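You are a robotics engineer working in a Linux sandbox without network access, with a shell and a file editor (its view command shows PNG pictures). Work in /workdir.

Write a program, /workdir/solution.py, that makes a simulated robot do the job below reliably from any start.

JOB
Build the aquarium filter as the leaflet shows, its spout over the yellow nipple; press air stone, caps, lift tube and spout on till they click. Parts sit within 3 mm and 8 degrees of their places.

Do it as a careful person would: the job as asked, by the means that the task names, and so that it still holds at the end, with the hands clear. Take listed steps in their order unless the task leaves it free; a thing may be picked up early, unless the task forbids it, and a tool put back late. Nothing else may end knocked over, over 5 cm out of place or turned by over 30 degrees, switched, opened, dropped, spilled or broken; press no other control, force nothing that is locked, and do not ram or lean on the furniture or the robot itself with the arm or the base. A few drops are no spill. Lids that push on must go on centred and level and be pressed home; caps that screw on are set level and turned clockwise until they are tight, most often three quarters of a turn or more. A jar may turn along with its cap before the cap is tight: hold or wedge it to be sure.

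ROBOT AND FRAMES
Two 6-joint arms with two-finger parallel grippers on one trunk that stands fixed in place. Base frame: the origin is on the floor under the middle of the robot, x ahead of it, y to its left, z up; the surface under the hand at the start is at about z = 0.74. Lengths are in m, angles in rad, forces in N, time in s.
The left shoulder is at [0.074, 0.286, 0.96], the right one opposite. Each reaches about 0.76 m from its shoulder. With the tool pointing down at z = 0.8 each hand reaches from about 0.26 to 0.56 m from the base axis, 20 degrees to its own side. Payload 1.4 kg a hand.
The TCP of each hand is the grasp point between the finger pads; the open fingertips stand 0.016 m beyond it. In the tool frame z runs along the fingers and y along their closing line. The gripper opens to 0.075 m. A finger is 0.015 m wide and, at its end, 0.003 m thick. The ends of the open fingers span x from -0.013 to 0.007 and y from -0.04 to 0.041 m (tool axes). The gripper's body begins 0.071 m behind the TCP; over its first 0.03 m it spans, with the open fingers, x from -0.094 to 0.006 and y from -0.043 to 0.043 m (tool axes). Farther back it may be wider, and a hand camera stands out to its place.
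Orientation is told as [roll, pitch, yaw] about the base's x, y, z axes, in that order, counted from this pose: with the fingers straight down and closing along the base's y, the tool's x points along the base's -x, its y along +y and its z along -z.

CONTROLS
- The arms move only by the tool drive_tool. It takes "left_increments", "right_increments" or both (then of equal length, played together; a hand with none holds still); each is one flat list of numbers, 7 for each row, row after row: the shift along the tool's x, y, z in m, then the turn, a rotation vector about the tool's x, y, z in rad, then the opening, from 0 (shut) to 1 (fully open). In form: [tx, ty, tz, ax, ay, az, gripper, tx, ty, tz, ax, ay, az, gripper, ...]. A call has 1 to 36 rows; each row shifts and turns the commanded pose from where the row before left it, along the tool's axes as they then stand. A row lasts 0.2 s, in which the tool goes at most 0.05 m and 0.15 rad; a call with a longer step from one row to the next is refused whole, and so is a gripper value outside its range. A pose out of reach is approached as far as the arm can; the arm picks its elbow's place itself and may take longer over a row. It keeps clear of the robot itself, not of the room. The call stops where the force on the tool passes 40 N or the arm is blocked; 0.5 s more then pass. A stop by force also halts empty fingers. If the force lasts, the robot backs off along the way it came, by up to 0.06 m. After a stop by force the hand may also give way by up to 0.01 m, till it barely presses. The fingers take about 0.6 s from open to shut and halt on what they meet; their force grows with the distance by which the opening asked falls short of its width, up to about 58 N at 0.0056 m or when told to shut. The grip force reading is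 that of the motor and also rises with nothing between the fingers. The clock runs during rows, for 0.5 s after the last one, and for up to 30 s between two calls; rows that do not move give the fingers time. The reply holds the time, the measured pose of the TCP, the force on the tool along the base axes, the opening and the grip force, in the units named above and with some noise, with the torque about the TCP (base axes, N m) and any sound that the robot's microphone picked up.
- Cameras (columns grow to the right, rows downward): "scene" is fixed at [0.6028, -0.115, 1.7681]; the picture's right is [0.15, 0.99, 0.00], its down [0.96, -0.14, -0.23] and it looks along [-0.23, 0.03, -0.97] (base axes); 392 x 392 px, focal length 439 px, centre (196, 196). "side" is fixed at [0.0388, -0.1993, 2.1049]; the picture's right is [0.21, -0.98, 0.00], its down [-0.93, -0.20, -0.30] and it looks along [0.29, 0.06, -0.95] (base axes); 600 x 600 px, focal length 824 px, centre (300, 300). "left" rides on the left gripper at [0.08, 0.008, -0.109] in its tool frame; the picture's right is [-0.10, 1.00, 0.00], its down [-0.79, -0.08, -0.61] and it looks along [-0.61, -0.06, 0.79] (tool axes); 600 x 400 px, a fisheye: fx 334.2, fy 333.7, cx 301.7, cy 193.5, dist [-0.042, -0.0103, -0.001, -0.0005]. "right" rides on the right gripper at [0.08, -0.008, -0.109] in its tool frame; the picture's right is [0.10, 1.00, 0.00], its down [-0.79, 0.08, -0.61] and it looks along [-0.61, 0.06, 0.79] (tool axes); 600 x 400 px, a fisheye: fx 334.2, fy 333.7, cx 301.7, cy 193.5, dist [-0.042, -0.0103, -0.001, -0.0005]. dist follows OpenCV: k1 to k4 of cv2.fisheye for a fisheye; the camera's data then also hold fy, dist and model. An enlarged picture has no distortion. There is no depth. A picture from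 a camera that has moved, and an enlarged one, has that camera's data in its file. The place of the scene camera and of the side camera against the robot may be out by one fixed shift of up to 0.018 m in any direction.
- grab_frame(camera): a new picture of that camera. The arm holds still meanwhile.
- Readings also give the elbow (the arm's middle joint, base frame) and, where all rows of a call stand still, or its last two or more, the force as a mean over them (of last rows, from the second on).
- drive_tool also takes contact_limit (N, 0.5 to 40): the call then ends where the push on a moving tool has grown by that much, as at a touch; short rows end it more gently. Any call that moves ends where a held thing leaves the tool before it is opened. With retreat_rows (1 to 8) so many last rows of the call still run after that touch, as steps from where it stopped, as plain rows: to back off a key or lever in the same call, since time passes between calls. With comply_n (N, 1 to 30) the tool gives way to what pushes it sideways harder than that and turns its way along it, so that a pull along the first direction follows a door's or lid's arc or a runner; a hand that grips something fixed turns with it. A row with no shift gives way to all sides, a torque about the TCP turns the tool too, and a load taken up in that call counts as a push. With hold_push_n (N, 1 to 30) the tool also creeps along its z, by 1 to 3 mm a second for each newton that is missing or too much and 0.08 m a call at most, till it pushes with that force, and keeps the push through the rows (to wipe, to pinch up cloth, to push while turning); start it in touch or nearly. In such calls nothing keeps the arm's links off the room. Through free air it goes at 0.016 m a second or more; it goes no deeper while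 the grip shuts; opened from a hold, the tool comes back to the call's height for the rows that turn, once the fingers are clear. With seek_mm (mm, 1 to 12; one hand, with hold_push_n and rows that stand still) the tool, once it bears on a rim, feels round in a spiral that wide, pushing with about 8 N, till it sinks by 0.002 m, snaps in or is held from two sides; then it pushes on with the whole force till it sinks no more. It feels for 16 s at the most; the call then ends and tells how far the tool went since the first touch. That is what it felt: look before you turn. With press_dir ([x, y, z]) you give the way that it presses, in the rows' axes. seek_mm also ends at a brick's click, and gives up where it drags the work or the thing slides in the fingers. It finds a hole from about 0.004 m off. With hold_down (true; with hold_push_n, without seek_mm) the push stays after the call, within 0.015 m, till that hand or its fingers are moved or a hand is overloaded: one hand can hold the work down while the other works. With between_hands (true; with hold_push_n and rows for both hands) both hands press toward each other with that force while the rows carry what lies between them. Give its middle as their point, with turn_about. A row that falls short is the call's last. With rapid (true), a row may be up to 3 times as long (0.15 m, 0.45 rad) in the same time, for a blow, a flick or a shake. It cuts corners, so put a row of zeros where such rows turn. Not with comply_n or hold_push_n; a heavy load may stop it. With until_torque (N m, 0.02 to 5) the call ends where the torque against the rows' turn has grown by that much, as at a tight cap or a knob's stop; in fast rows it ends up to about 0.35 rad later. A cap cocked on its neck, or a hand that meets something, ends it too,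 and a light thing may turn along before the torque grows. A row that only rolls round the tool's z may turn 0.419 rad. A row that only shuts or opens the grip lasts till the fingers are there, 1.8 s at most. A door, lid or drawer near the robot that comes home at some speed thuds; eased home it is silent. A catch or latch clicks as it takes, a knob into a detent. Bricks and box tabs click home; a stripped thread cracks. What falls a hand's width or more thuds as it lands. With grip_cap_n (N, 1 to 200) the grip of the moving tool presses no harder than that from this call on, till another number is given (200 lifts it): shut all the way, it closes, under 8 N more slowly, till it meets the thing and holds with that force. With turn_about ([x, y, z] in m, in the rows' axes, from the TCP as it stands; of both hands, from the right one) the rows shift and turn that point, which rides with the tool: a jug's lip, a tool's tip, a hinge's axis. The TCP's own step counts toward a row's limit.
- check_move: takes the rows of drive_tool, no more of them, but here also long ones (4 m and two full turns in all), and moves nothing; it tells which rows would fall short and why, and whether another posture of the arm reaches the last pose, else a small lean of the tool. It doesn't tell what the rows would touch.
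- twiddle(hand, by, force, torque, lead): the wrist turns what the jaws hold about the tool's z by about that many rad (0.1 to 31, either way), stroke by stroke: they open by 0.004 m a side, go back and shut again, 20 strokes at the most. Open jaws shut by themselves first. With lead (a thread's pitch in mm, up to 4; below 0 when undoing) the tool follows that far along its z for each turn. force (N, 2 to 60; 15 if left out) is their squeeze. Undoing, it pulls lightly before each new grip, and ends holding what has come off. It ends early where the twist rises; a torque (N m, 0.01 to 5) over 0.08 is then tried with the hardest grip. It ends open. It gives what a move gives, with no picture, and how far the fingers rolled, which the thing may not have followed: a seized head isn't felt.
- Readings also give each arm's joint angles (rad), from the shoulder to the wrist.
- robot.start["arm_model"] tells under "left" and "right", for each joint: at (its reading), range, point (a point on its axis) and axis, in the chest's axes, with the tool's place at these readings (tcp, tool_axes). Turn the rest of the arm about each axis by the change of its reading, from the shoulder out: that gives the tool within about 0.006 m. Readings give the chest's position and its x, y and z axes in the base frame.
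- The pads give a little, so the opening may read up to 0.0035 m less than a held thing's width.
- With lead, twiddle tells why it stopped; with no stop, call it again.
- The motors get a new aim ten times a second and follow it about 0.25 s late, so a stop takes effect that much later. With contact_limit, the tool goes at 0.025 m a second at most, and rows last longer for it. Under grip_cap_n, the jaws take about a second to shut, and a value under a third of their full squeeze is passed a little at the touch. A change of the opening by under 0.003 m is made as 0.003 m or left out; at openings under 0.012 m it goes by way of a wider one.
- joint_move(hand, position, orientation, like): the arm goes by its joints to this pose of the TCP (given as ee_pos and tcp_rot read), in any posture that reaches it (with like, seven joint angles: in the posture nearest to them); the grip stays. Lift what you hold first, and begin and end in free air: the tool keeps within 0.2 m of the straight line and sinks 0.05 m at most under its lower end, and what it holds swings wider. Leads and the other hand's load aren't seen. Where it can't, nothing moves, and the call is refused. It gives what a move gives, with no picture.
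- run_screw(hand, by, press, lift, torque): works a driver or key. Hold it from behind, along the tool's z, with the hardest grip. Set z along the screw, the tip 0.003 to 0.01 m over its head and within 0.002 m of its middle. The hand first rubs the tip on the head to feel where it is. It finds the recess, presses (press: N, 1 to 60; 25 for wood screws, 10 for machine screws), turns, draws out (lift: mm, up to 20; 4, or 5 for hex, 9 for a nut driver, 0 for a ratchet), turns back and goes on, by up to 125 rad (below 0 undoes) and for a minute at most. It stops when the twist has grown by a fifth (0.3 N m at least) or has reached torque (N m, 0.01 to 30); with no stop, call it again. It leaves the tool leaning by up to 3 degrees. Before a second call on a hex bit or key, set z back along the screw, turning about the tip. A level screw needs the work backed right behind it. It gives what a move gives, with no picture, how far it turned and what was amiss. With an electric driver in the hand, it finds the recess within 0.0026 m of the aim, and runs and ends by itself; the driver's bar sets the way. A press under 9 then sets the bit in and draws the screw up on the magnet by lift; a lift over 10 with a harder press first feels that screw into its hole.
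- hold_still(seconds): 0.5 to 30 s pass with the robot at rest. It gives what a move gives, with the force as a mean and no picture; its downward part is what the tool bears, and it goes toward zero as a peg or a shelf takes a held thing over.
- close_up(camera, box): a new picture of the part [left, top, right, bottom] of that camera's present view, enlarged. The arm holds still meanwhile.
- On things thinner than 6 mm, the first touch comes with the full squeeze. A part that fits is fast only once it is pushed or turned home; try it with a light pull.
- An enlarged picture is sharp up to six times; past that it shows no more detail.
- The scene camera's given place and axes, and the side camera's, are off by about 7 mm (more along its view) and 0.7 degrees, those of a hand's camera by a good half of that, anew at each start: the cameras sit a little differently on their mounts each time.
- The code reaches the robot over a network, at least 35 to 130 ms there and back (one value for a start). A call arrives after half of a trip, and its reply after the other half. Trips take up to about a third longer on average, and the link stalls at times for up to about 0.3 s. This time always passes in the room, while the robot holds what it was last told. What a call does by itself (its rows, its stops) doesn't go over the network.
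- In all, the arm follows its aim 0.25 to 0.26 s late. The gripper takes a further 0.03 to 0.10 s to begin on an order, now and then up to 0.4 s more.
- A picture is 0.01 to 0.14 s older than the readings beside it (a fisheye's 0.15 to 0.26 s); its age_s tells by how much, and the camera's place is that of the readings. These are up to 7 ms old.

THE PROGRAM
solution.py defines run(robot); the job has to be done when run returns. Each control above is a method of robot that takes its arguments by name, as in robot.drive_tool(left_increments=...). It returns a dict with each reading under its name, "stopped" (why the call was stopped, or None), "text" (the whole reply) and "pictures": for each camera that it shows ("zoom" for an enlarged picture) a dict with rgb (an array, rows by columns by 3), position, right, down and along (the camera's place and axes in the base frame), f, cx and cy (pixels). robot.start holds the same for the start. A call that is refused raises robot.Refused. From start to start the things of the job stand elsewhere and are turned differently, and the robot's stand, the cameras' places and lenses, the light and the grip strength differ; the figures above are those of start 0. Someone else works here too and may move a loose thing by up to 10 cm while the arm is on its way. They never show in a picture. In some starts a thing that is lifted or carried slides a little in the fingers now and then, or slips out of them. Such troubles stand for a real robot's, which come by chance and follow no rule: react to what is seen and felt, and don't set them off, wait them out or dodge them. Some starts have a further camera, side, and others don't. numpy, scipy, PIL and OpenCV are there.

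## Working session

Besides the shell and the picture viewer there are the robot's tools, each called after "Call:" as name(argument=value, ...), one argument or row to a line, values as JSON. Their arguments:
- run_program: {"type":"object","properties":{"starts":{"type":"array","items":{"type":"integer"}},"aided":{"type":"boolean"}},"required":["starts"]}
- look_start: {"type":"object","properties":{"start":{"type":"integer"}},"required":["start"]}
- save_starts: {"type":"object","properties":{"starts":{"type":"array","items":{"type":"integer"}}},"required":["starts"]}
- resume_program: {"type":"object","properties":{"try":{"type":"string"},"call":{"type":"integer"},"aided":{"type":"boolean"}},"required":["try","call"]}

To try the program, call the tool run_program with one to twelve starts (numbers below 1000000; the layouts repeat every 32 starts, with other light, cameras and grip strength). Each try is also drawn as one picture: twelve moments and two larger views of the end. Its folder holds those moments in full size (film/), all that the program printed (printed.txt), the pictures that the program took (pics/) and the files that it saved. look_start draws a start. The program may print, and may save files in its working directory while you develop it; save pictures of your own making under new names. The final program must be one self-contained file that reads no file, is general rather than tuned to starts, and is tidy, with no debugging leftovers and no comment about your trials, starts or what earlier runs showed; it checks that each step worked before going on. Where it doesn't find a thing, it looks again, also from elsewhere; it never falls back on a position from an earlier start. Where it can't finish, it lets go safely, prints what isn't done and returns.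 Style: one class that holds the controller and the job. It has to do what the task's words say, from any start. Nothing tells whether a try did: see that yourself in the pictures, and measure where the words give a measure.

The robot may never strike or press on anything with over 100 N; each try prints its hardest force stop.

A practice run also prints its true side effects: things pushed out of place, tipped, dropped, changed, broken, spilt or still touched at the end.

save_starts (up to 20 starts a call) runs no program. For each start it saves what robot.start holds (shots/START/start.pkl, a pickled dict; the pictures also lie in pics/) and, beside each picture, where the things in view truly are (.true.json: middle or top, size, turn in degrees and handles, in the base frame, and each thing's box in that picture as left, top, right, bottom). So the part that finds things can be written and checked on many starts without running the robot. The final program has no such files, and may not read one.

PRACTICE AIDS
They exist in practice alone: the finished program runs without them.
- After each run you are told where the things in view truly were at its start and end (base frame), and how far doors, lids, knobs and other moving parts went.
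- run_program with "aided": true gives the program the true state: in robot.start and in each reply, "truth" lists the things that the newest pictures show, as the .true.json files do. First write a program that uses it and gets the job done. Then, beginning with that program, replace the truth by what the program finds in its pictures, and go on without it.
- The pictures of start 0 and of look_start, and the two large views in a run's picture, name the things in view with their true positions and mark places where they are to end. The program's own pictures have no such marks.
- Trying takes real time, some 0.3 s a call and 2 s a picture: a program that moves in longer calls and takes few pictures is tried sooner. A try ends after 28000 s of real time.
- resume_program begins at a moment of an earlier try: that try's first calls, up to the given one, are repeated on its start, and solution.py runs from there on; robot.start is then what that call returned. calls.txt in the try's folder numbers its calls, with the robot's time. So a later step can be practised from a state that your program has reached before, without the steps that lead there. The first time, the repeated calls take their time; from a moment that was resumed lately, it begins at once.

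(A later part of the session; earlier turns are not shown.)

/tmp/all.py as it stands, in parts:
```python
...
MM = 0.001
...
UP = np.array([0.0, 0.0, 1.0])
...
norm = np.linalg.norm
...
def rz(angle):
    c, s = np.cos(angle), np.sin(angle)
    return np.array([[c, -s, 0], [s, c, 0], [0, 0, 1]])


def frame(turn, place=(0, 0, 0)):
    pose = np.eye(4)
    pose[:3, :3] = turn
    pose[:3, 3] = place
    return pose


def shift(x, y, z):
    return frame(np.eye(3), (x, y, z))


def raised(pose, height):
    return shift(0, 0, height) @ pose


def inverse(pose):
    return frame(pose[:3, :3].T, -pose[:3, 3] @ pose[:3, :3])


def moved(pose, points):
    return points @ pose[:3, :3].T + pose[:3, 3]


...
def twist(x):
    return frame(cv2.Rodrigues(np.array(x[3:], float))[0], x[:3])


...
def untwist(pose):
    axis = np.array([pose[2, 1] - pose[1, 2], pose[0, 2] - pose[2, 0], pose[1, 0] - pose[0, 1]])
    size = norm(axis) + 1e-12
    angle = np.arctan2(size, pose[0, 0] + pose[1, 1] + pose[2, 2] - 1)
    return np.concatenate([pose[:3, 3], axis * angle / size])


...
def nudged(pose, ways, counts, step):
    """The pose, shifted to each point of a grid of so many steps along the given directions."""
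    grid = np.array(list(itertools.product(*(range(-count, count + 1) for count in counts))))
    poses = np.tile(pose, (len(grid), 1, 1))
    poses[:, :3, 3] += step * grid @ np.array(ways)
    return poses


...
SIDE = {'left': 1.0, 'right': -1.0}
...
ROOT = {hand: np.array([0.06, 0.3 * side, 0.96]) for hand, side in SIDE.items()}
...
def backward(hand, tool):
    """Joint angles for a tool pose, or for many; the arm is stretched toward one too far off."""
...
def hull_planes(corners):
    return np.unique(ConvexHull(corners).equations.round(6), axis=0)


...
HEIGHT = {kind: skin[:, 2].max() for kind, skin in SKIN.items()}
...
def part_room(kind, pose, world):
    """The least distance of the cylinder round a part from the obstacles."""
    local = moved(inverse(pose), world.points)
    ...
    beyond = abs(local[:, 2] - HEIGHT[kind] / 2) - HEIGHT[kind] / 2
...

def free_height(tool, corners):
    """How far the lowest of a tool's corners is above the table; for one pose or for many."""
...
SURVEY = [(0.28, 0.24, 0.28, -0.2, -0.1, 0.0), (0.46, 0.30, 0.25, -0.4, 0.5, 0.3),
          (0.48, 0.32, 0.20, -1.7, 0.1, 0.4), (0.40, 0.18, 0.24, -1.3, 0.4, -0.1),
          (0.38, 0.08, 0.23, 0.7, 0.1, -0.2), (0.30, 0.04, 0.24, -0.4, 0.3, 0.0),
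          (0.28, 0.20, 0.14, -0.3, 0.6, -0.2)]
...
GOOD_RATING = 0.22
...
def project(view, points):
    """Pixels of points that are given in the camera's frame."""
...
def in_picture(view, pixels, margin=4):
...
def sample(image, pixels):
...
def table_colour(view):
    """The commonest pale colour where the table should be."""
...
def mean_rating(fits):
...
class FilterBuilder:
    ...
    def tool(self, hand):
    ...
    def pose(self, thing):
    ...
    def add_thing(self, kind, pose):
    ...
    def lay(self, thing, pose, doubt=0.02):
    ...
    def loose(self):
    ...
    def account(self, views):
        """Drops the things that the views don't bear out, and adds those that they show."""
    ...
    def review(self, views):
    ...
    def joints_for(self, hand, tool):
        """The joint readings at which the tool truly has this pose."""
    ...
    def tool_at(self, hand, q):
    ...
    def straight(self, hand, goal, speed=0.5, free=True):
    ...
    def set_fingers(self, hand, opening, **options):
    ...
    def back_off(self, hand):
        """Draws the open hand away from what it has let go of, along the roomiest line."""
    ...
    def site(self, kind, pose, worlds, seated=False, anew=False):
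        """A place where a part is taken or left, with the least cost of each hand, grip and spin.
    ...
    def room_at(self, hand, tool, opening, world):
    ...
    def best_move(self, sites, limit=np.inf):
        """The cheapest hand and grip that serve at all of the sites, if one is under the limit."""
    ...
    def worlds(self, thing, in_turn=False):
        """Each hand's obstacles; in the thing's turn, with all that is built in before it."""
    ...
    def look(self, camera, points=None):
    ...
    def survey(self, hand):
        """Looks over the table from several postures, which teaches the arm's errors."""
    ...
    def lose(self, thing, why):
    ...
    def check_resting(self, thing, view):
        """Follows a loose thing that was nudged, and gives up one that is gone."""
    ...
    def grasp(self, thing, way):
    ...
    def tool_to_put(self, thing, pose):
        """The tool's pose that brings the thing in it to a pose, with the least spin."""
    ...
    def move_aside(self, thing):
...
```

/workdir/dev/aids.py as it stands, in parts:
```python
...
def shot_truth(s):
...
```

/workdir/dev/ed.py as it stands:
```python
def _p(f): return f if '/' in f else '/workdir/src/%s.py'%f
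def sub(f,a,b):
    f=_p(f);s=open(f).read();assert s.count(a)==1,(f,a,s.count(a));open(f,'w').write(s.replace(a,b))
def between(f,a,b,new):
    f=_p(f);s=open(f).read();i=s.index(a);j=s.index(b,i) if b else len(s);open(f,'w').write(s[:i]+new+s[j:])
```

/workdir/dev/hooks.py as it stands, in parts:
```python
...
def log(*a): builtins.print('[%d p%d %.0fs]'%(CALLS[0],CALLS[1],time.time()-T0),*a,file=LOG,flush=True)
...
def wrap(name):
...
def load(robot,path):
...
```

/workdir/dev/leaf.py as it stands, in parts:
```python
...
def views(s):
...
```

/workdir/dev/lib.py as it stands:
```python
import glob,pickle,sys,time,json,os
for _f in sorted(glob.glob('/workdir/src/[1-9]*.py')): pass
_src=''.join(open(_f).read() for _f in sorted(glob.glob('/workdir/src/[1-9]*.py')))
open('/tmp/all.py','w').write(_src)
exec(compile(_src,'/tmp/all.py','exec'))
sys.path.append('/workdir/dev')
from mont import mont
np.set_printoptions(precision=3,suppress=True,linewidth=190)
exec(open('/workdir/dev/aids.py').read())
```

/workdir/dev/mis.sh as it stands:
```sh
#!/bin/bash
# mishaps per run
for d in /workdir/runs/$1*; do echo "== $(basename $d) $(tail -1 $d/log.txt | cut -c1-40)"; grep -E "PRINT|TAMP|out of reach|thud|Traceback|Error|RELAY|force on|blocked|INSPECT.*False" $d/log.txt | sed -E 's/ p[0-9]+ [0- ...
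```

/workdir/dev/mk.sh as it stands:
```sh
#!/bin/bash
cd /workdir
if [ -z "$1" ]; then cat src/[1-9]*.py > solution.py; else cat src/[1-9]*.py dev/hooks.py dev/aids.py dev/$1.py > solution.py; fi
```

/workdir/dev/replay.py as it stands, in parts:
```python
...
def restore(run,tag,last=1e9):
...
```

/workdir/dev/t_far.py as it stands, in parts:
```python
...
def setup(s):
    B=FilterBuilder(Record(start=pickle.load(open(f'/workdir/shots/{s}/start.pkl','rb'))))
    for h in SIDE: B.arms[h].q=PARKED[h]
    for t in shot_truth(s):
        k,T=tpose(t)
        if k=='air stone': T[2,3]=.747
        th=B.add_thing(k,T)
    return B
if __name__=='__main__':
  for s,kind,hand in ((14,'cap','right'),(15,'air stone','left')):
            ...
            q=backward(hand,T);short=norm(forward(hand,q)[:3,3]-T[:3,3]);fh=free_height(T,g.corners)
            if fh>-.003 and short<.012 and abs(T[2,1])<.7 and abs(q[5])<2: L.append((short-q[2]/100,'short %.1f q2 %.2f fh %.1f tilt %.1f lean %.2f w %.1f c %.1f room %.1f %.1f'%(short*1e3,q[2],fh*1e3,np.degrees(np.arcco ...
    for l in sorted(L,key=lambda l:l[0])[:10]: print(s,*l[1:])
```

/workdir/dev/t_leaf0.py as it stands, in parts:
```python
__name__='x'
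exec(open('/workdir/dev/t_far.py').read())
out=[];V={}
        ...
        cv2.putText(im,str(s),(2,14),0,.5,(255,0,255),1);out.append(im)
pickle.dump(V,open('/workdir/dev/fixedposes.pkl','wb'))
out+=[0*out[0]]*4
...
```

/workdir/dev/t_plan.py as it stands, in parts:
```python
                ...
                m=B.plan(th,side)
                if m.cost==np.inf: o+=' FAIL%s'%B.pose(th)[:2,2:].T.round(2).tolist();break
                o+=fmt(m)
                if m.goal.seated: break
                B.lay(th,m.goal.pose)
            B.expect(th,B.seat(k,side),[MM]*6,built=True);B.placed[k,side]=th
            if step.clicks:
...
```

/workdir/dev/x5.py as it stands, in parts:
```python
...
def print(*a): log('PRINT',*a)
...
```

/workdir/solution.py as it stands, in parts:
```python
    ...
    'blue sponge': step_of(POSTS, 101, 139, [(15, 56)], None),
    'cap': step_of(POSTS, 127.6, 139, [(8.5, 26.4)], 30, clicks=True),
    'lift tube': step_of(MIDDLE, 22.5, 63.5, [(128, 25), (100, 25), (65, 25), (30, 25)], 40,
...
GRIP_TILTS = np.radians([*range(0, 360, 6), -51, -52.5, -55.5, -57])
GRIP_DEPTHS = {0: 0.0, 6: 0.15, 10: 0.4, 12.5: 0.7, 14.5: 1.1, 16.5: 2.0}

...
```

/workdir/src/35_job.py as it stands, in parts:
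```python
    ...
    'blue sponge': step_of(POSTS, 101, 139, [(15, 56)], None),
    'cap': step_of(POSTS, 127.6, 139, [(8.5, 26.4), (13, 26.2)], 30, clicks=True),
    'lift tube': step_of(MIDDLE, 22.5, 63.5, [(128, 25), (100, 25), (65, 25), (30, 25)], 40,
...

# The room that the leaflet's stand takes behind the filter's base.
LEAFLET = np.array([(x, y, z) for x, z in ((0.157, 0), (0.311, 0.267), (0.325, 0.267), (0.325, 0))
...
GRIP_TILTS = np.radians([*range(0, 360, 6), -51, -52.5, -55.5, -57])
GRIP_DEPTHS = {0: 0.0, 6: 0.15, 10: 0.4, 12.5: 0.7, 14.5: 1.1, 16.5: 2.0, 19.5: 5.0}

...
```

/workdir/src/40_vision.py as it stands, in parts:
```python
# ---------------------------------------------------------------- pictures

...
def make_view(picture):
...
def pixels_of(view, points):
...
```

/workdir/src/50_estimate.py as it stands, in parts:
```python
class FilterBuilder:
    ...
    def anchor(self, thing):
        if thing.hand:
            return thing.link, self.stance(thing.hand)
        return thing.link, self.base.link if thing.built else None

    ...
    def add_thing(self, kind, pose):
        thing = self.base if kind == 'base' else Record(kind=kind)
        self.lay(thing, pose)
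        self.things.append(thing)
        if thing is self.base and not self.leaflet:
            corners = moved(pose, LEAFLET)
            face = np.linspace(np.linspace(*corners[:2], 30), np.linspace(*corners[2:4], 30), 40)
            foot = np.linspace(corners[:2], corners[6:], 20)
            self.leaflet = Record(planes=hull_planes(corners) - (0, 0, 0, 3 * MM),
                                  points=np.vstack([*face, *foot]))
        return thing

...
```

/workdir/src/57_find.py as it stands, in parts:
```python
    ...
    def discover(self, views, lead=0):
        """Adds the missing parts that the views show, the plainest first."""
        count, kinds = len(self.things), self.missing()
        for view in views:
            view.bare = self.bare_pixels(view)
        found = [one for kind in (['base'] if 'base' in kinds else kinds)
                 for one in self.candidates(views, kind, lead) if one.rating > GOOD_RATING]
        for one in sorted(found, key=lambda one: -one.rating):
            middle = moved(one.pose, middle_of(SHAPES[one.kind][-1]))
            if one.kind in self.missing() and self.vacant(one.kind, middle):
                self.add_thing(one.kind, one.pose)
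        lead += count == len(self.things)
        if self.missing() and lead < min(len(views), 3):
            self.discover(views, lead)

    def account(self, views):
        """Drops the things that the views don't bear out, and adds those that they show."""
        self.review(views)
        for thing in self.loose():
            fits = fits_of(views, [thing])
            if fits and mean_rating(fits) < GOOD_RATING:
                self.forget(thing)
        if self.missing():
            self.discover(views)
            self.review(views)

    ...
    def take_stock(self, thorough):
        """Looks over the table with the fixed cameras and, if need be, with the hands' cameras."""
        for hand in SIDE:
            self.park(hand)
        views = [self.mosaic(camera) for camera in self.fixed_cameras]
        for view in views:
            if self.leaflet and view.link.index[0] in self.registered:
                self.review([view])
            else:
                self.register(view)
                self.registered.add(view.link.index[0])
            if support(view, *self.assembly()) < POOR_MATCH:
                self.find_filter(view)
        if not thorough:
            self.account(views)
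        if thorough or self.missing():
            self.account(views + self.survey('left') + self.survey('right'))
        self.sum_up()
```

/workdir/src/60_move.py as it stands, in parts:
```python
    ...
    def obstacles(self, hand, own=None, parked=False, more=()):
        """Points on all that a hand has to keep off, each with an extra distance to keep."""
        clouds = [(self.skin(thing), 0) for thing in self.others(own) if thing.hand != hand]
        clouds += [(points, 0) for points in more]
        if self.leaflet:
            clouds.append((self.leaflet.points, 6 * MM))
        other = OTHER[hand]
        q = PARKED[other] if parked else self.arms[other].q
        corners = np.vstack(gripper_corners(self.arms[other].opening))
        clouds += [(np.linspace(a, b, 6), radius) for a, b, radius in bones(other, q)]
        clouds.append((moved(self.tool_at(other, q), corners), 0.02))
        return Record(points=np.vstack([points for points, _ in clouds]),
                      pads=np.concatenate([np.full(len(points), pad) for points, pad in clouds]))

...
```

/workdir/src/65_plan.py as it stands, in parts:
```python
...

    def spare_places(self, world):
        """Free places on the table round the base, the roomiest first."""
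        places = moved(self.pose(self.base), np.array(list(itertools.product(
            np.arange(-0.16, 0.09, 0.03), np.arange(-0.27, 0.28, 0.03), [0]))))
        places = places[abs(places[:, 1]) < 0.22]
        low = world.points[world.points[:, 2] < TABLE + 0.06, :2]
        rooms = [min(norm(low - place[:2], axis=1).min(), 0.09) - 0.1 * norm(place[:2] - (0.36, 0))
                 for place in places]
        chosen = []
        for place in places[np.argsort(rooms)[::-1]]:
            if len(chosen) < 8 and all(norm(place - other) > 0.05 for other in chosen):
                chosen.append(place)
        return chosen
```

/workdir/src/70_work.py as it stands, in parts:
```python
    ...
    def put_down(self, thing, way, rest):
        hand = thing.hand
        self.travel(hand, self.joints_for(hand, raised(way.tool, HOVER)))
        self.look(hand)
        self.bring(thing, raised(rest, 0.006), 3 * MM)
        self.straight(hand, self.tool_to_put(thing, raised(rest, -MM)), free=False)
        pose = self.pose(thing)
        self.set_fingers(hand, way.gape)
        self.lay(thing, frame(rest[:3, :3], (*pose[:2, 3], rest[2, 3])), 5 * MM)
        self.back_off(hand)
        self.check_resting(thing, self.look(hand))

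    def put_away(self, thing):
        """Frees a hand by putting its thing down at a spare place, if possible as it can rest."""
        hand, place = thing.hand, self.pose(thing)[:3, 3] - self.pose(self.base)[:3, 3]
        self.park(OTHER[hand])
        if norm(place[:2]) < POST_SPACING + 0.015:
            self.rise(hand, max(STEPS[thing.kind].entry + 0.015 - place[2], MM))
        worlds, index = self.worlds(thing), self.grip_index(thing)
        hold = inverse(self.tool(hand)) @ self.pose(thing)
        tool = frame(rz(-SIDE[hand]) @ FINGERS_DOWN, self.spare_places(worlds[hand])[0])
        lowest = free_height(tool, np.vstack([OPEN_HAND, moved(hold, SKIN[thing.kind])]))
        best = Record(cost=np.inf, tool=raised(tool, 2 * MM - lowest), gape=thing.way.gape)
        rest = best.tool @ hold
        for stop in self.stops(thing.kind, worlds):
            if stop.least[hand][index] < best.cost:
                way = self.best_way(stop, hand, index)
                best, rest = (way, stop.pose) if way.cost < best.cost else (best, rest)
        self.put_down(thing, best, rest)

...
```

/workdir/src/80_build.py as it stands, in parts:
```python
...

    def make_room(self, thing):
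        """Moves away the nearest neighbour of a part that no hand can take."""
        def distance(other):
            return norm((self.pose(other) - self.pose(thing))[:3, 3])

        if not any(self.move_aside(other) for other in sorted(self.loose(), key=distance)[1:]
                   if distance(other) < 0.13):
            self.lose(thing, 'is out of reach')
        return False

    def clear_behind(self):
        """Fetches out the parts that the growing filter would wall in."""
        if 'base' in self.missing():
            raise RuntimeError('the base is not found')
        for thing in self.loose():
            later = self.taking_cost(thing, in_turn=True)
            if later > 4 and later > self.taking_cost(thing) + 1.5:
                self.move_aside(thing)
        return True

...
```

View /workdir/pics/v.jpg

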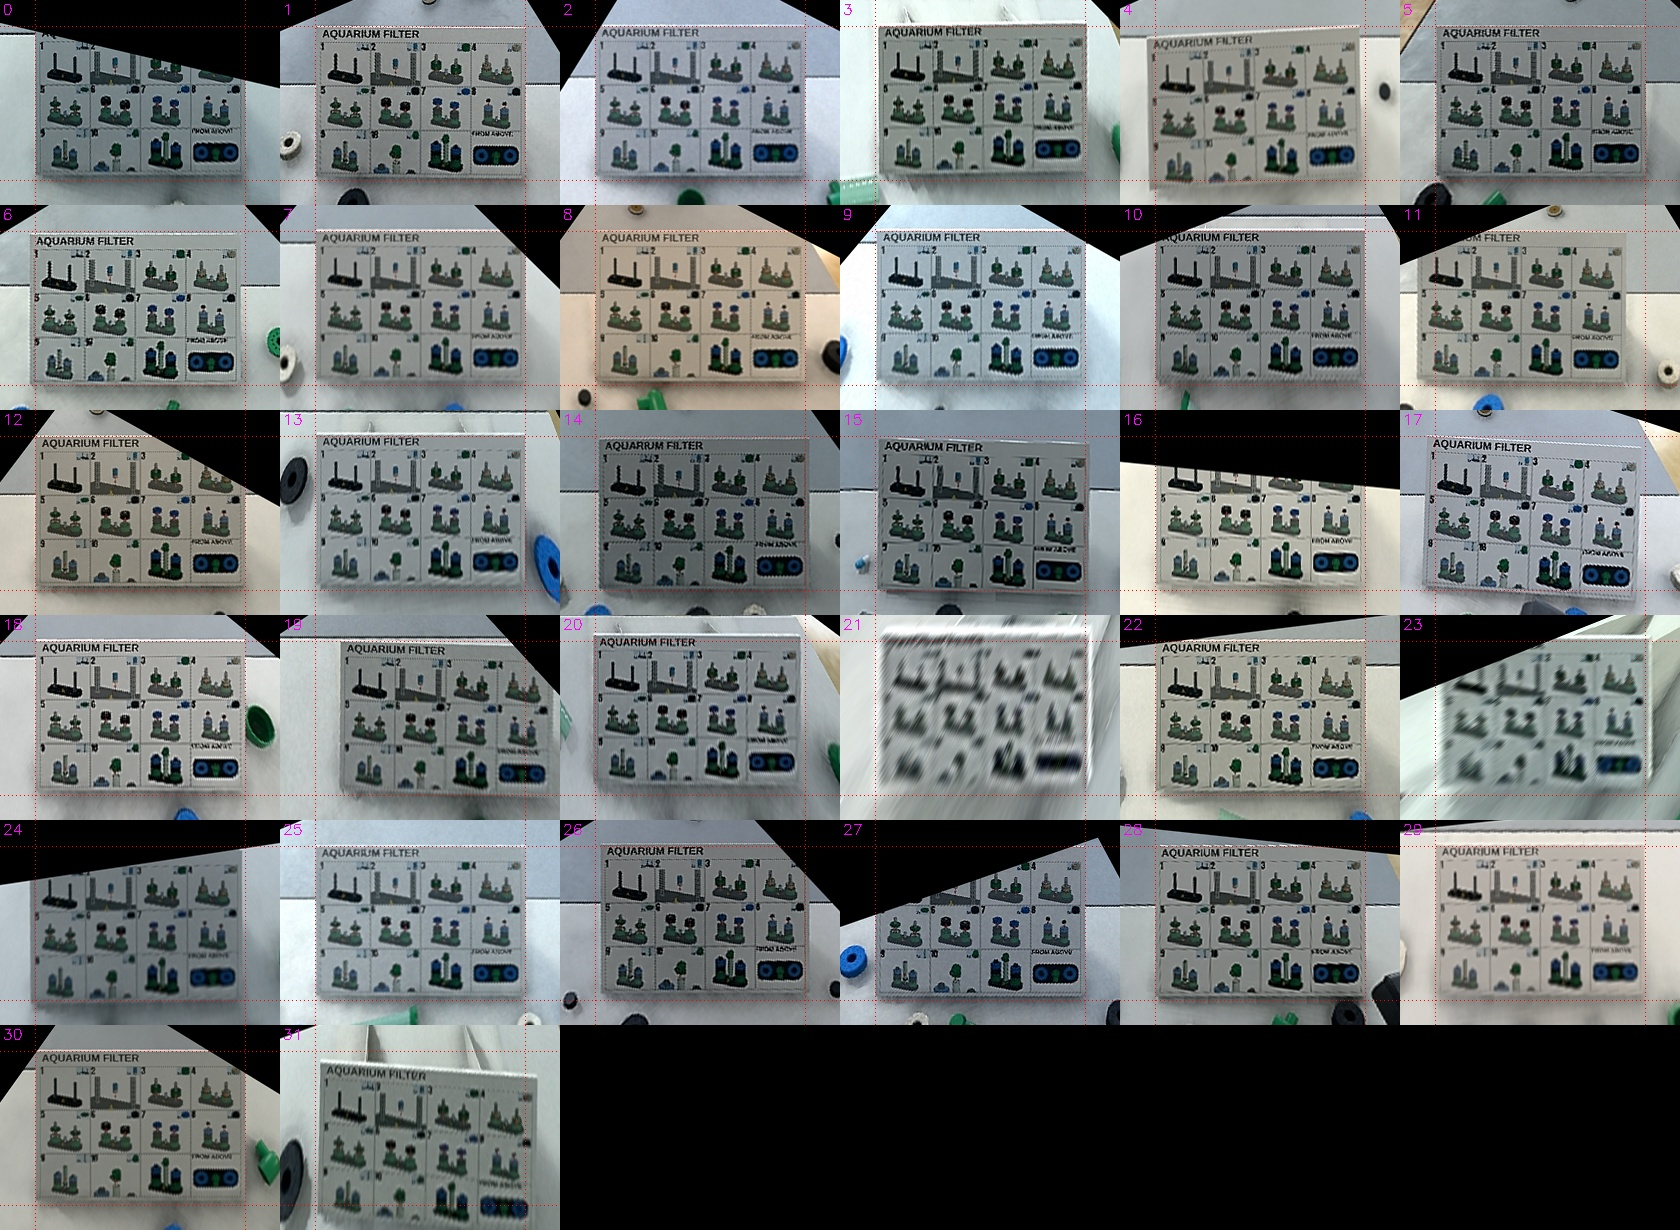

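```bash
cd /workdir; cat > /tmp/a.py <<'E'
__name__='x'
exec(open('/workdir/dev/t_far.py').read())
V=pickle.load(open('/workdir/dev/fixedposes.pkl','rb'));out=[]
for s in (1,2,5,8,9,18,25,26,28,30,14,22,12):
    B=setup(s);st=B.robot.start
    for c,P in V[s]:
        v=make_view(st['pictures'][c]);v.pose=P
        a,y=np.meshgrid(np.arange(.32,-.02,-.0004),np.arange(.22,-.22,-.0004),indexing='ij')
        px=pixels_of(v,moved(B.pose(B.base),np.stack([.160+.5*a,y,.866*a],-1).reshape(-1,3)))
        im=cv2.remap(np.float32(st['pictures'][c]['rgb'])[...,::-1],np.float32(px).reshape(*a.shape,2),None,cv2.INTER_CUBIC)
        out.append(im/np.maximum(np.median(im,(0,1)),1))
im=np.uint8(np.clip(np.median(out,0)*220,0,255))
for y in range(-200,201,20): c=int((220-y)*2.5);im[::5,c]=(0,0,255);cv2.putText(im,str(y),(c-15,12),0,.4,(255,0,255),1)
for a in range(0,301,20): r=int((320-a)*2.5);im[r,::5]=(0,0,255);cv2.putText(im,str(a),(0,r+4),0,.4,(255,0,255),1)
cv2.imwrite('/workdir/pics/v.jpg',im)
E
python3 /tmp/a.py; sed -n 135,245p src/40_vision.py
```

```text
    inner = pixels[:, None] + (offset[..., None] - 2.2) * normals[:, None]
    suits = likeness(sample(view.traits, inner), edges['colour'][:, None])
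    best = np.arange(len(edges)), (clear * (0.25 + suits)).argmax(1)
    return offset[best], clear[best], suits[best]


def fit_edges(view, pose, edges, hold, doubt):
    """Moves a part's pose, on a tether, till its edges lie on the picture's.

    The fit tells what the edges alone say: gain @ twist = want, for a twist of the pose 'seen'.
    """
    start = seen = inverse(view.pose) @ pose
    scale = view.focal[0] / norm(moved(seen, edges['at'].mean(0)))
    fine = max(1.0, 0.25 * MM * scale)
    for width in [*np.geomspace(max(doubt * scale, 1.5 * fine), fine, 7), fine, fine]:
        pixels, normals = edge_lines(view, seen, edges)
        offset, clear, suits = nearest_edges(view, edges, pixels, normals, width)
        nearby = project(view, moved(seen, edges['at'] + 1e-5 * np.eye(3)[:, None]))
        pull = ((nearby - pixels) * normals).sum(2).T / 1e-5
        slope = np.column_stack([pull, np.cross(edges['at'], pull), edges['outline']])
        weight = clear * (0.3 + 0.7 * suits) * np.where(edges['outline'], 1, 0.4) / width ** 2
        normal, right = slope.T @ (weight[:, None] * slope), slope.T @ (weight * offset)
        halo = normal[:6, 6] / (normal[6, 6] + 0.3 ** -2)
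        normal, right = normal[:6, :6] - np.outer(halo, normal[6, :6]), right[:6] - halo * right[6]
        step = np.linalg.solve(normal + hold, right - hold @ untwist(inverse(start) @ seen))
        seen = seen @ twist(step)
    floor = np.linalg.inv(tether(np.eye(4), [0.1 * MM + 0.1 / scale] * 3 + [0.002] * 3,
                                 edges['at'].mean(0)))
    soften = np.linalg.inv(np.eye(6) + normal @ floor)
    gain = np.linalg.cholesky(soften @ normal + 1e-3 * np.eye(6)).T
    want = np.linalg.solve(gain.T, soften @ (right - normal @ step))
    rating, match = fit_marks(view, edges, pixels, 3 * fine * normals, clear, suits)
    return Record(pose=view.pose @ seen, seen=seen, gain=gain, want=want, rating=rating,
                  match=match)


def fit_marks(view, edges, pixels, outward, clear, suits):
    """How plainly a fitted part stands out from its background, and how well it matches.

    The match makes little of an outline that is lost against a background of its own colour.
    """
    flanks, outline = sample(view.traits, [pixels - outward, pixels + outward]), edges['outline']
    within, beyond = likeness(flanks, edges['colour'])
    rating = ((clear * (0.1 + 0.9 * suits) * (1 - 0.6 * beyond))[outline].mean()
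              * (0.85 + 0.3 * (clear[~outline] - 0.4).sum() / outline.sum()))
    matches = clear * np.where(outline, 0.3 + 0.7 * suits, np.maximum(suits, beyond))
    weights = np.where(outline, 1 - 0.7 * within * beyond * (1 - clear), clear)
    return rating, np.average(matches, weights=weights)


def colour_spots(views, kind):
    """Places over the table that have a part's colour in about its size, the plainest first."""
    body = SHAPES[kind][-1]
    ground = GROUND + moved(RESTS[kind][-1][0], middle_of(body))[2] * UP - TABLE * UP
    own, pale, count = 0, 0, 0.01
    for view in views:
        pixels = pixels_of(view, ground)
        inside, traits = in_picture(view, pixels), sample(view.traits, pixels)
        own += inside * sample(view.bare, pixels) * likeness(traits, body.colour)
        pale += inside * likeness(traits, WHITE)
        count += inside
    size = body.profile[:, 0].max() / CELL
    near, far = (cv2.GaussianBlur(own / count, (0, 0), scale * size) for scale in (0.7, 1.6))
    spots = (near - far) * (cv2.blur(pale / count, (45, 45)) > 0.1)
    peaks = (spots > 0.05) & (spots == cv2.dilate(spots, np.ones((9, 9))))
    return ground[peaks][np.argsort(-spots[peaks])]


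def edges_of(view, kind, pose, pixels=4):
    eye = moved(inverse(pose), view.pose[:3, 3])
    return shape_edges(SHAPES[kind], eye, pixels * norm(eye) / view.focal[0])


def best_of(view, kind, grids, gap):
    """From grids of equally turned poses, the best pose of each of the three best grids."""
    trials = []
    for poses in grids:
        scores = outline_scores(view, poses, edges_of(view, kind, poses[len(poses) // 2]), gap, 60)
        trials.append(Record(cost=-scores.max(), pose=poses[scores.argmax()]))
    return [trial.pose for trial in sorted(trials, key=COST)[:3] if trial.cost < -0.1]


def likely_poses(view, kind, spot):
    """For each way to rest, the poses near a spot that suit the view best, and its likelihood."""
    found, body = [], SHAPES[kind][-1]
    step = min(body.profile[:, 0].max() / 4, 3 * MM)
    for rest, turns, likelihood in RESTS[kind]:
        grids = []
        for angle in np.arange(turns) * 2 * np.pi / turns:
            pose = frame(rz(angle)) @ rest
            pose[:2, 3] += (spot - moved(pose, middle_of(body)))[:2]
            grids.append(nudged(pose, rz(angle).T[:2], (20 if kind == 'lift tube' else 5, 5), step))
        found += [(pose, likelihood) for pose in best_of(view, kind, grids, 0.9 * step)]
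    return found


def fits_of(views, things):
    return [view.fits[id(thing)] for view in views for thing in things if id(thing) in view.fits]


def support(view, *things):
    """How well a view shows things just where the estimate has them; NaN if they are hidden."""
    fits = fits_of([view], things)
    matches = [fit.match * (1 if fit.strain < 40 else 0.35) for fit in fits]
    shares = [fit.share for fit in fits]
    return np.average(matches, weights=shares) if sum(shares) > 0.25 else np.nan


def mean_rating(fits):
    return sum(fit.rating * fit.share for fit in fits) / (sum(fit.share for fit in fits) + 0.2)
```

View /workdir/pics/v.jpg

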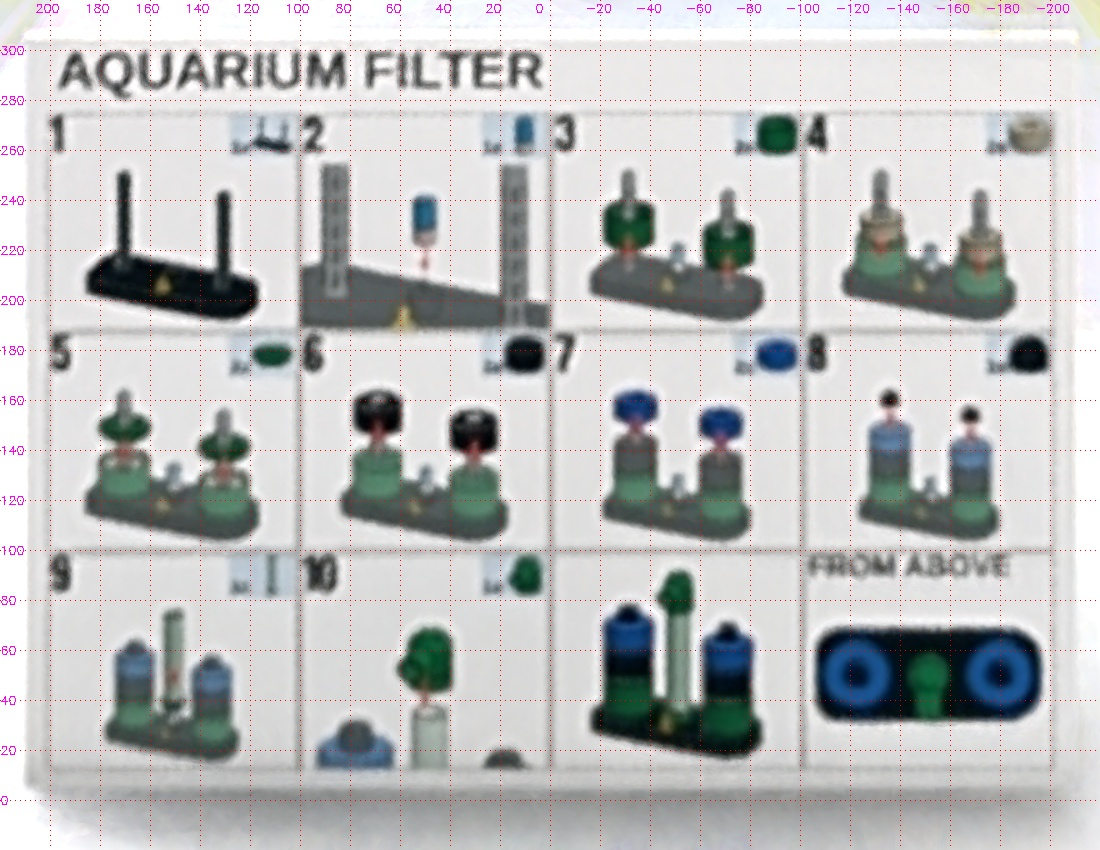

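```bash
cd /workdir; cat > /tmp/e.py <<'E'
exec(open('/workdir/dev/ed.py').read())
between('35_job','# The room that the leaflet','SPINS =','''# The leaflet's stand from the middle of its foot, and the darkest figures on its slanting page:
# how far up and to the left each is, and half its height and width.
STAND = np.array([(x, y, z) for x, z in ((0, 0), (0.154, 0.267), (0.165, 0.267), (0.165, 0))
                  for y in (-0.21, 0.21)])
PAGE = np.array([(0.5, 0, 0.866), (0, 1, 0)])
FIGURES = MM * np.array([(206, 152, 12, 34), (230, -31, 10, 10), (222, -71, 10, 10),
                         (155, 70, 9, 10), (147, 31, 9, 10), (178, -190, 8, 8), (40, 151, 22, 24),
                         (56, 50, 12, 10), (47, -51, 26, 30), (50, -151, 18, 44)])
''')
sub('40_vision','''def fits_of(views''','''def page_scores(view, poses, gap):
    """How well the picture shows the leaflet's figures at each of the poses, to within the gap."""
    seen, ways = np.float32(inverse(view.pose) @ poses), np.vstack([np.eye(2), -np.eye(2)])
    inner, outer = (
        project(view, np.float32(np.vstack(FIGURES[:, :2] + (FIGURES[:, 2:] + side * gap)
                                           * ways[:, None]) @ PAGE)
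                @ seen[:, :3, :3].transpose(0, 2, 1) + seen[:, None, :3, 3]) for side in (-1, 1))
    ink, paper = (sample(view.rgb, pixels)[..., 0] + 0.1 for pixels in (inner, outer))
    return (np.clip(np.log(paper / ink), -1, 1) * in_picture(view, inner)).sum(1)


def leaflet_near(views, pose):
    """The leaflet that the views show near a pose, as a convex body and as points on it."""
    for step, counts, turns in ((6 * MM, (9, 15), 6), (2 * MM, (4, 4), 4)):
        poses = np.vstack([nudged(pose @ frame(rz(4 * step * turn)), np.eye(3)[:2], counts, step)
                           for turn in range(-turns, turns + 1)])
        pose = poses[sum(page_scores(view, poses, step + 2 * MM) for view in views).argmax()]
    corners = moved(pose, STAND)
    face = np.linspace(np.linspace(*corners[:2], 30), np.linspace(*corners[2:4], 30), 40)
    return Record(pose=pose, planes=hull_planes(corners) - (0, 0, 0, 3 * MM),
                  points=np.vstack([*face, *np.linspace(corners[:2], corners[6:], 20)]))


def fits_of(views''')
between('50_estimate','''        if thing is self.base and not self.leaflet:''','''        return thing''','')
sub('57_find','''                self.add_thing(one.kind, one.pose)
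''','''                self.add_thing(one.kind, one.pose)
                self.leaflet = self.leaflet or leaflet_near(views, one.pose @ shift(0.16, 0, 0))
''')
sub('57_find','''        self.review(views)
        for thing in self.loose():
            fits = fits_of(views, [thing])
            if fits and mean_rating(fits) < GOOD_RATING:
''','''        self.review(views)
        self.leaflet = self.leaflet and leaflet_near(views, self.leaflet.pose)
        for thing in self.loose():
            fits = fits_of(views, [thing])
            if (fits or len(views) > len(SURVEY)) and mean_rating(fits) < GOOD_RATING:
''')
sub('60_move','clouds.append((self.leaflet.points, 6 * MM))','clouds.append((self.leaflet.points, 3 * MM))')
sub('/workdir/dev/t_far.py','''    return B
''','''    st=B.robot.start;vs=[]
    for c,P in pickle.load(open('/workdir/dev/fixedposes.pkl','rb'))[s]:
        v=make_view(st['pictures'][c]);v.rgb/=table_colour(v);v.pose=P;vs.append(v)
    B.leaflet=leaflet_near(vs,B.pose(B.base)@shift(.16,0,0));B.vs=vs
    return B
''')
E
python3 /tmp/e.py; cat > /tmp/a.py <<'E'
exec(open('/workdir/dev/replay.py').read())
exec(open('/workdir/dev/t_far.py').read())
f=lambda B,L:(lambda x:'%4.0f %3.0f %4.1f'%(x[0]*1e3,x[1]*1e3,np.degrees(x[5])))(untwist(inverse(B.pose(B.base))@L.pose))
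for s in range(32):
    B=setup(s);print(s,f(B,B.leaflet),'|',*[f(B,leaflet_near([v],B.pose(B.base)@shift(.16,0,0)))+' |' for v in B.vs],[t.get('turn') for t in shot_truth(s) if 'base' in t['name']])
for run in ('023_start74','023_start75','023_start76','023_start77','023_start80','023_start81'):
  B=restore(run,'airs0');fi=open(B.robot.dir+'/views.pkl','rb');vs=[]
  while 1:
    try: cam,pic,arms=pickle.load(fi)
    except EOFError: break
    pic['rgb']=cv2.imdecode(pic['rgb'],1);v=make_view(pic);v.rgb/=B.cameras[cam].white
    v.pose=(B.tool_at(cam,arms[cam][0]) if cam in SIDE else np.eye(4))@B.cameras[cam].mount@twist(B.values[B.errors[cam][-6:]]);vs.append(v)
  t=time.time();print(run,len(vs),f(B,leaflet_near(vs,B.pose(B.base)@shift(.16,0,0))),'%.1fs'%(time.time()-t),f(B,leaflet_near(vs[1:2],B.pose(B.base)@shift(.16,0,0))),np.degrees(untwist(B.pose(B.base))[5]).round(1))
E
python3 /tmp/a.py
```

```text
0  160   2  0.0 |  160   2  0.0 |  162   2  0.5 | [None]
1  158   4 -0.5 |  158   2  0.5 |  158   4 -0.5 | [None]
2  162   0  0.0 |  160  -2  0.0 |  164  -2  0.0 | [None]
3  162  -6  0.5 |  162 -10  0.5 |  164  -8  0.5 | [None]
4  150   4  1.8 |  150   4  2.3 |  154  10  2.8 | [None]
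5  162   0  0.5 |  162  -2  0.0 |  162   0  0.5 | [None]
6  154  12  0.5 |  154  12  0.5 |  110  32  2.3 | [None]
7  160  -2 -0.5 |  160   2  0.0 |  164   0  0.5 | [None]
8  160   2  0.0 |  162   0  0.5 |  160   2  0.0 | [None]
9  160   2  0.0 |  160   2  0.0 |  164   0  0.5 | [None]
10  160   2  0.0 |  160  -4  0.5 |  162   2  0.5 | [None]
11  160  36 -0.5 |  162  42 -0.5 |  160  36 -0.5 | [None]
12  160  -4  0.0 |  162   2  0.0 |  160  -4  0.0 | [None]
13  160   2  0.0 |  160   2  0.0 |  164   2  0.5 | [None]
14  156  -6  0.5 |  156  -6  0.5 |  156 -12  0.5 | [None]
15  150  -2 -0.9 |  150  -2 -0.9 |  152  -2 -0.9 | [None]
16  160  -2 -0.5 |  160   2  0.0 |  164   0  0.0 | [None]
17  148  30 -3.7 |  148  24 -3.7 |  148  32 -3.7 | [None]
18  160   2  0.0 |  160  -4  0.5 |  162   2  0.5 | [None]
19  156 -46 -0.9 |  156 -46 -0.9 |  158 -46 -0.5 | [None]
20  164   0  0.0 |  164   0  0.0 |  168  -2 -0.5 | [None]
21  160  -2  0.0 |  160  -2  0.0 |  158  -4  0.0 | [None]
22  160   2  0.0 |  160   2  0.0 |  162   0  0.0 | [None]
23  160   2  0.0 |  160   2  0.0 |  162   0  0.0 | [None]
24  154   4  0.9 |  154   8  0.9 |  156   4  0.9 | [None]
25  162   2  0.5 |  162   2  0.5 |  118 -66  6.0 | [None]
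26  164 -12  0.0 |  164 -12  0.0 |  112  12  0.0 | [None]
27  162  -0  0.0 |  162  -2  0.0 |  162  -0  0.0 | [None]
28  160  -2  0.0 |  162  -4  0.5 |  160  -2  0.0 | [None]
29  160  -2 -0.5 |  160  -2  0.0 |  162   2  0.5 | [None]
30  160  -2  0.0 |  160  -4  0.5 |  162   4  0.5 | [None]
31  142  -8 -1.8 |  142 -10 -1.4 |  146  -6 -1.4 | [None]
023_start74 18  162  -2  0.0 1.2s  160  -4  0.0 0.1
023_start75 18  160  38 -0.9 1.1s  160  36 -0.5 0.4
023_start76 18  160  -2  0.0 1.1s  160  -4  0.5 0.0
023_start77 18  162  -2  0.0 1.1s  160  -4  0.0 0.2
023_start80 18  160  -2  0.0 1.0s  158  -2 -0.5 0.5
023_start81 18  150  26 -3.7 1.0s  146  26 -4.1 0.1
```

```bash
cd /workdir; cat > /tmp/e.py <<'E'
exec(open('/workdir/dev/ed.py').read())
sub('40_vision','''def leaflet_near(views, pose):
    """The leaflet that the views show near a pose, as a convex body and as points on it."""
''','''def leaflet_near(views, guess):
    """The leaflet that the views show near a pose, as a convex body and as points on it."""
    pose = guess
''')
sub('40_vision','return Record(pose=pose, planes=','return Record(guess=guess, planes=')
sub('57_find','''    def account(self, views):''','''    def account(self, views, all_round=False):''')
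sub('57_find','''        self.leaflet = self.leaflet and leaflet_near(views, self.leaflet.pose)
''','''        if all_round and self.leaflet:
            self.leaflet = leaflet_near(views, self.leaflet.guess)
''')
sub('57_find','(fits or len(views) > len(SURVEY))','(fits or all_round)')
sub('57_find',"self.survey('right'))","self.survey('right'), all_round=True)")
sub('/workdir/dev/t_far.py',"L.append((short-q[2]/100,","L.append((short-(q[2]/100 if s==14 else B.room_at(hand,T,g.width+.01,W)+min(fh,0)),")
between('/workdir/dev/t_plan.py',"exec(open","    out=[]","__name__='x';exec(open('/workdir/dev/t_far.py').read())\nfor s in map(int,sys.argv[1:]):\n    B=setup(s)\n")
E
python3 /tmp/e.py; python3 dev/t_far.py | grep ^15
```

```text
15 short 0.0 q2 0.66 fh -0.9 tilt 55.4 lean 0.26 w 14.0 c 5.0 room 21.2 22.4 [0.122 1.4   0.664 0.342 0.698 0.937]
15 short 0.0 q2 0.48 fh -0.2 tilt 49.7 lean 0.26 w 14.0 c 5.0 room 18.9 21.6 [0.095 1.463 0.476 0.529 0.596 0.958]
15 short 0.0 q2 0.61 fh -0.9 tilt 55.4 lean 0.26 w 14.0 c 5.3 room 18.8 20.1 [0.113 1.425 0.614 0.361 0.692 0.928]
15 short 0.0 q2 0.64 fh -2.6 tilt 55.4 lean 0.26 w 14.0 c 2.0 room 19.2 20.7 [0.119 1.417 0.635 0.351 0.696 0.934]
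15 short 0.0 q2 0.42 fh -2.1 tilt 49.7 lean 0.26 w 14.0 c 2.0 room 18.3 20.2 [0.093 1.494 0.42  0.552 0.594 0.955]
15 short 0.0 q2 0.36 fh -0.2 tilt 49.7 lean 0.26 w 14.0 c 5.3 room 14.5 18.5 [0.086 1.522 0.356 0.585 0.59  0.949]
15 short 0.0 q2 0.58 fh -2.6 tilt 55.4 lean 0.26 w 14.0 c 2.3 room 16.8 18.1 [0.11  1.444 0.581 0.373 0.69  0.925]
15 short 6.1 q2 0.24 fh 0.5 tilt 44.1 lean 0.26 w 14.0 c 5.0 room 15.8 20.4 [0.068 1.553 0.24  0.73  0.493 0.968]
15 short 0.6 q2 0.24 fh -2.1 tilt 49.7 lean 0.26 w 14.0 c 2.3 room 12.5 16.5 [0.084 1.582 0.24  0.639 0.588 0.947]
15 short 7.5 q2 0.24 fh -1.6 tilt 44.1 lean 0.26 w 14.0 c 2.0 room 13.6 19.6 [0.065 1.558 0.24  0.725 0.492 0.966]
```

```bash
cd /workdir; cat > /tmp/e.py <<'E'
exec(open('/workdir/dev/ed.py').read())
between('35_job',"    if kind == 'air stone':\n        pinches +=","    return pinches",'')
E
python3 /tmp/e.py; cat > /tmp/a.py <<'E'
__name__='x'
exec(open('/workdir/dev/t_far.py').read())
B=setup(15);th=[t for t in B.things if t.kind=='air stone'][0];P=B.pose(th);c=moved(P,.014*UP)
for a in (-.5,-.35,-.2,0,.1,.2,.35,.5):
    m=B.best_move([B.site(th.kind,shift(*c)@frame(rz(a))@shift(*-c)@P,B.worlds(th))])
    if m.cost<np.inf: w=m.take;print(a,'%.1f'%m.cost,w.hand,w.grip.width,w.grip.cost,w.gape,backward(w.hand,w.tool),B.room_at(w.hand,w.tool,w.gape,B.worlds(th)[w.hand]),free_height(w.tool,w.grip.corners))
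E
python3 /tmp/a.py
```

```text
0.35 4.0 left 0.014 2.0 0.032 [0.101 1.364 0.74  0.231 0.556 0.469] 0.01607411258869221 0.0020352821627089845
0.5 3.3 left 0.014 2.0 0.032 [0.074 1.281 0.928 0.063 0.424 0.334] 0.01331120594698166 0.0020352821627089845
```

```bash
cd /workdir; cat > /tmp/e.py <<'E'
exec(open('/workdir/dev/ed.py').read())
sub('35_job','[(8.5, 26.4), (13, 26.2)]','[(8.5, 26.4)]')
sub('35_job','16.5: 2.0, 19.5: 5.0}','16.5: 2.0}')
between('70_work','''        self.straight(hand, self.tool_to_put(thing, raised(rest, -MM)), free=False)''','''    def put_away''','''        self.let_go(thing, way, rest)

    def let_go(self, thing, way, rest):
        hand = thing.hand
        self.straight(hand, self.tool_to_put(thing, raised(rest, -MM)), free=False)
        pose = self.pose(thing)
        self.set_fingers(hand, way.gape)
        self.lay(thing, frame(rest[:3, :3], (*pose[:2, 3], rest[2, 3])), 5 * MM)
        self.back_off(hand)
        self.check_resting(thing, self.look(hand))

''')
sub('65_plan','''    def spare_places(self, world):''','''    def makeshift(self, thing):
        """The best way to pinch a thing a little askew, or short of its middle."""
        pose, worlds, best = self.pose(thing), self.worlds(thing), Record(cost=np.inf)
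        middle = moved(pose, HEIGHT[thing.kind] / 2 * UP)
        for turn, short in itertools.product((0, 0.3, -0.3, 0.55, -0.55), (0, 2, 4, 6)):
            place = middle + MM * np.array([-short, 0, min(short, 4)])
            site = self.site(thing.kind, frame(rz(turn), place) @ shift(*-middle) @ pose, worlds)
            move = self.best_move([site])
            move.cost += 5 * abs(turn) + short
            if move.cost < best.cost:
                best = move.take
                best.cost, best.hold = move.cost, inverse(pose) @ best.tool
                best.grip = Record(width=best.grip.width + 0.01 * abs(turn))
        return best

    def spare_places(self, world):''')
between('80_build','''    def make_room(self, thing):''','''    def clear_behind''','''    def draw_near(self, thing):
        """Drags a part that no proper grip reaches some way toward the arm."""
        way = self.makeshift(thing)
        if way.cost == np.inf:
            self.lose(thing, 'is out of reach')
        hand, pose, world = way.hand, self.pose(thing), self.worlds(thing)[way.hand]
        inward = (ROOT[hand] - pose[:3, 3]) * (0.08, 0.08, 0)

        def merit(angle):
            pull = shift(*rz(angle) @ inward)
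            return min(part_room(thing.kind, pull @ pose, world),
                       self.room_at(hand, pull @ way.tool, way.gape, world)) - 0.01 * abs(angle)

        pull = shift(*rz(max(np.linspace(-1.2, 1.2, 9), key=merit)) @ inward)
        self.grasp(thing, way)
        self.straight(hand, raised(pull @ self.tool(hand), 3 * MM), 0.15, free=False)
        self.let_go(thing, way, pull @ pose)

    def make_room(self, thing):
        """Helps a part that no hand can take, by moving a neighbour away or the part nearer."""
        def distance(other):
            return norm((self.pose(other) - self.pose(thing))[:3, 3])

        if not any(self.move_aside(other) for other in sorted(self.loose(), key=distance)[1:]
                   if distance(other) < 0.13):
            self.draw_near(thing)
        return False

''')
sub('/workdir/dev/t_plan.py',"""                if m.cost==np.inf: o+=' FAIL%s'%B.pose(th)[:2,2:].T.round(2).tolist();break
""","""                if m.cost==np.inf:
                    w=B.makeshift(th);o+=' FAIL%s makeshift %.1f'%(B.pose(th)[:2,2:].T.round(2).tolist(),w.cost)
                    if w.cost==np.inf: break
                    o+=str(backward(w.hand,w.tool));B.lay(th,shift(*(ROOT[w.hand]-B.pose(th)[:3,3])*(.08,.08,0))@B.pose(th));continue
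""")
open('/workdir/dev/x5.py','a').write('''@wrap('makeshift')
def _(s,go,thing):
    w=go();log('MAKESHIFT',thing.kind,w.cost,*((w.hand,w.grip.width,s.joints_for(w.hand,w.tool)*100) if w.cost<np.inf else ()));return w
''')
sub('/workdir/dev/mis.sh','PRINT|TAMP|','PRINT|TAMP|MAKESHIFT|leant|')
E
python3 /tmp/e.py; (python3 dev/t_plan.py 14 11 & python3 dev/t_plan.py 15 13; wait)
```

```text
14 54s air  6.8r(0,0>0) 3.4l(24,0>66) P34/18 | cap FAIL[[0.0, 0.0], [0.78, -0.41]] makeshift 10.3[-0.136  1.513  0.48   0.157  0.105  0.069] 3.6r(51,0>51) P34/18 | lift 2.3l(32,0>60) P34/30 | spou 4.2r(31,10>60) P34/23
15 55s air  FAIL[[-0.57, 0.82], [0.74, 0.27]] makeshift 6.0[0.064 1.263 0.969 0.023 0.378 0.293] 5.9l(54,0>36) P34/23 | lift 2.2l(32,0>60) P34/30 | spou 5.1r(16,0>90) P33/30
11 49s air  3.5r(42,0>48) P34/18 | lift 4.5l(2,0>90) P34/30 | spou 4.8r(31,10>60) P34/30
13 61s air  3.4r(42,0>48) P34/18 | cap 3.5r(30,0>30) P34/18 | lift 4.7l(2,0>90) P34/30 | spou 7.8r(14,0>14) 4.2r(31,10>60) P34/30
```

```bash
cd /workdir; dev/mk.sh x5; cp -r src old/src_026; rm -rf runs/020_*; python3 -c "import ast;ast.parse(open('solution.py').read())"
```

```text
(no output)
```

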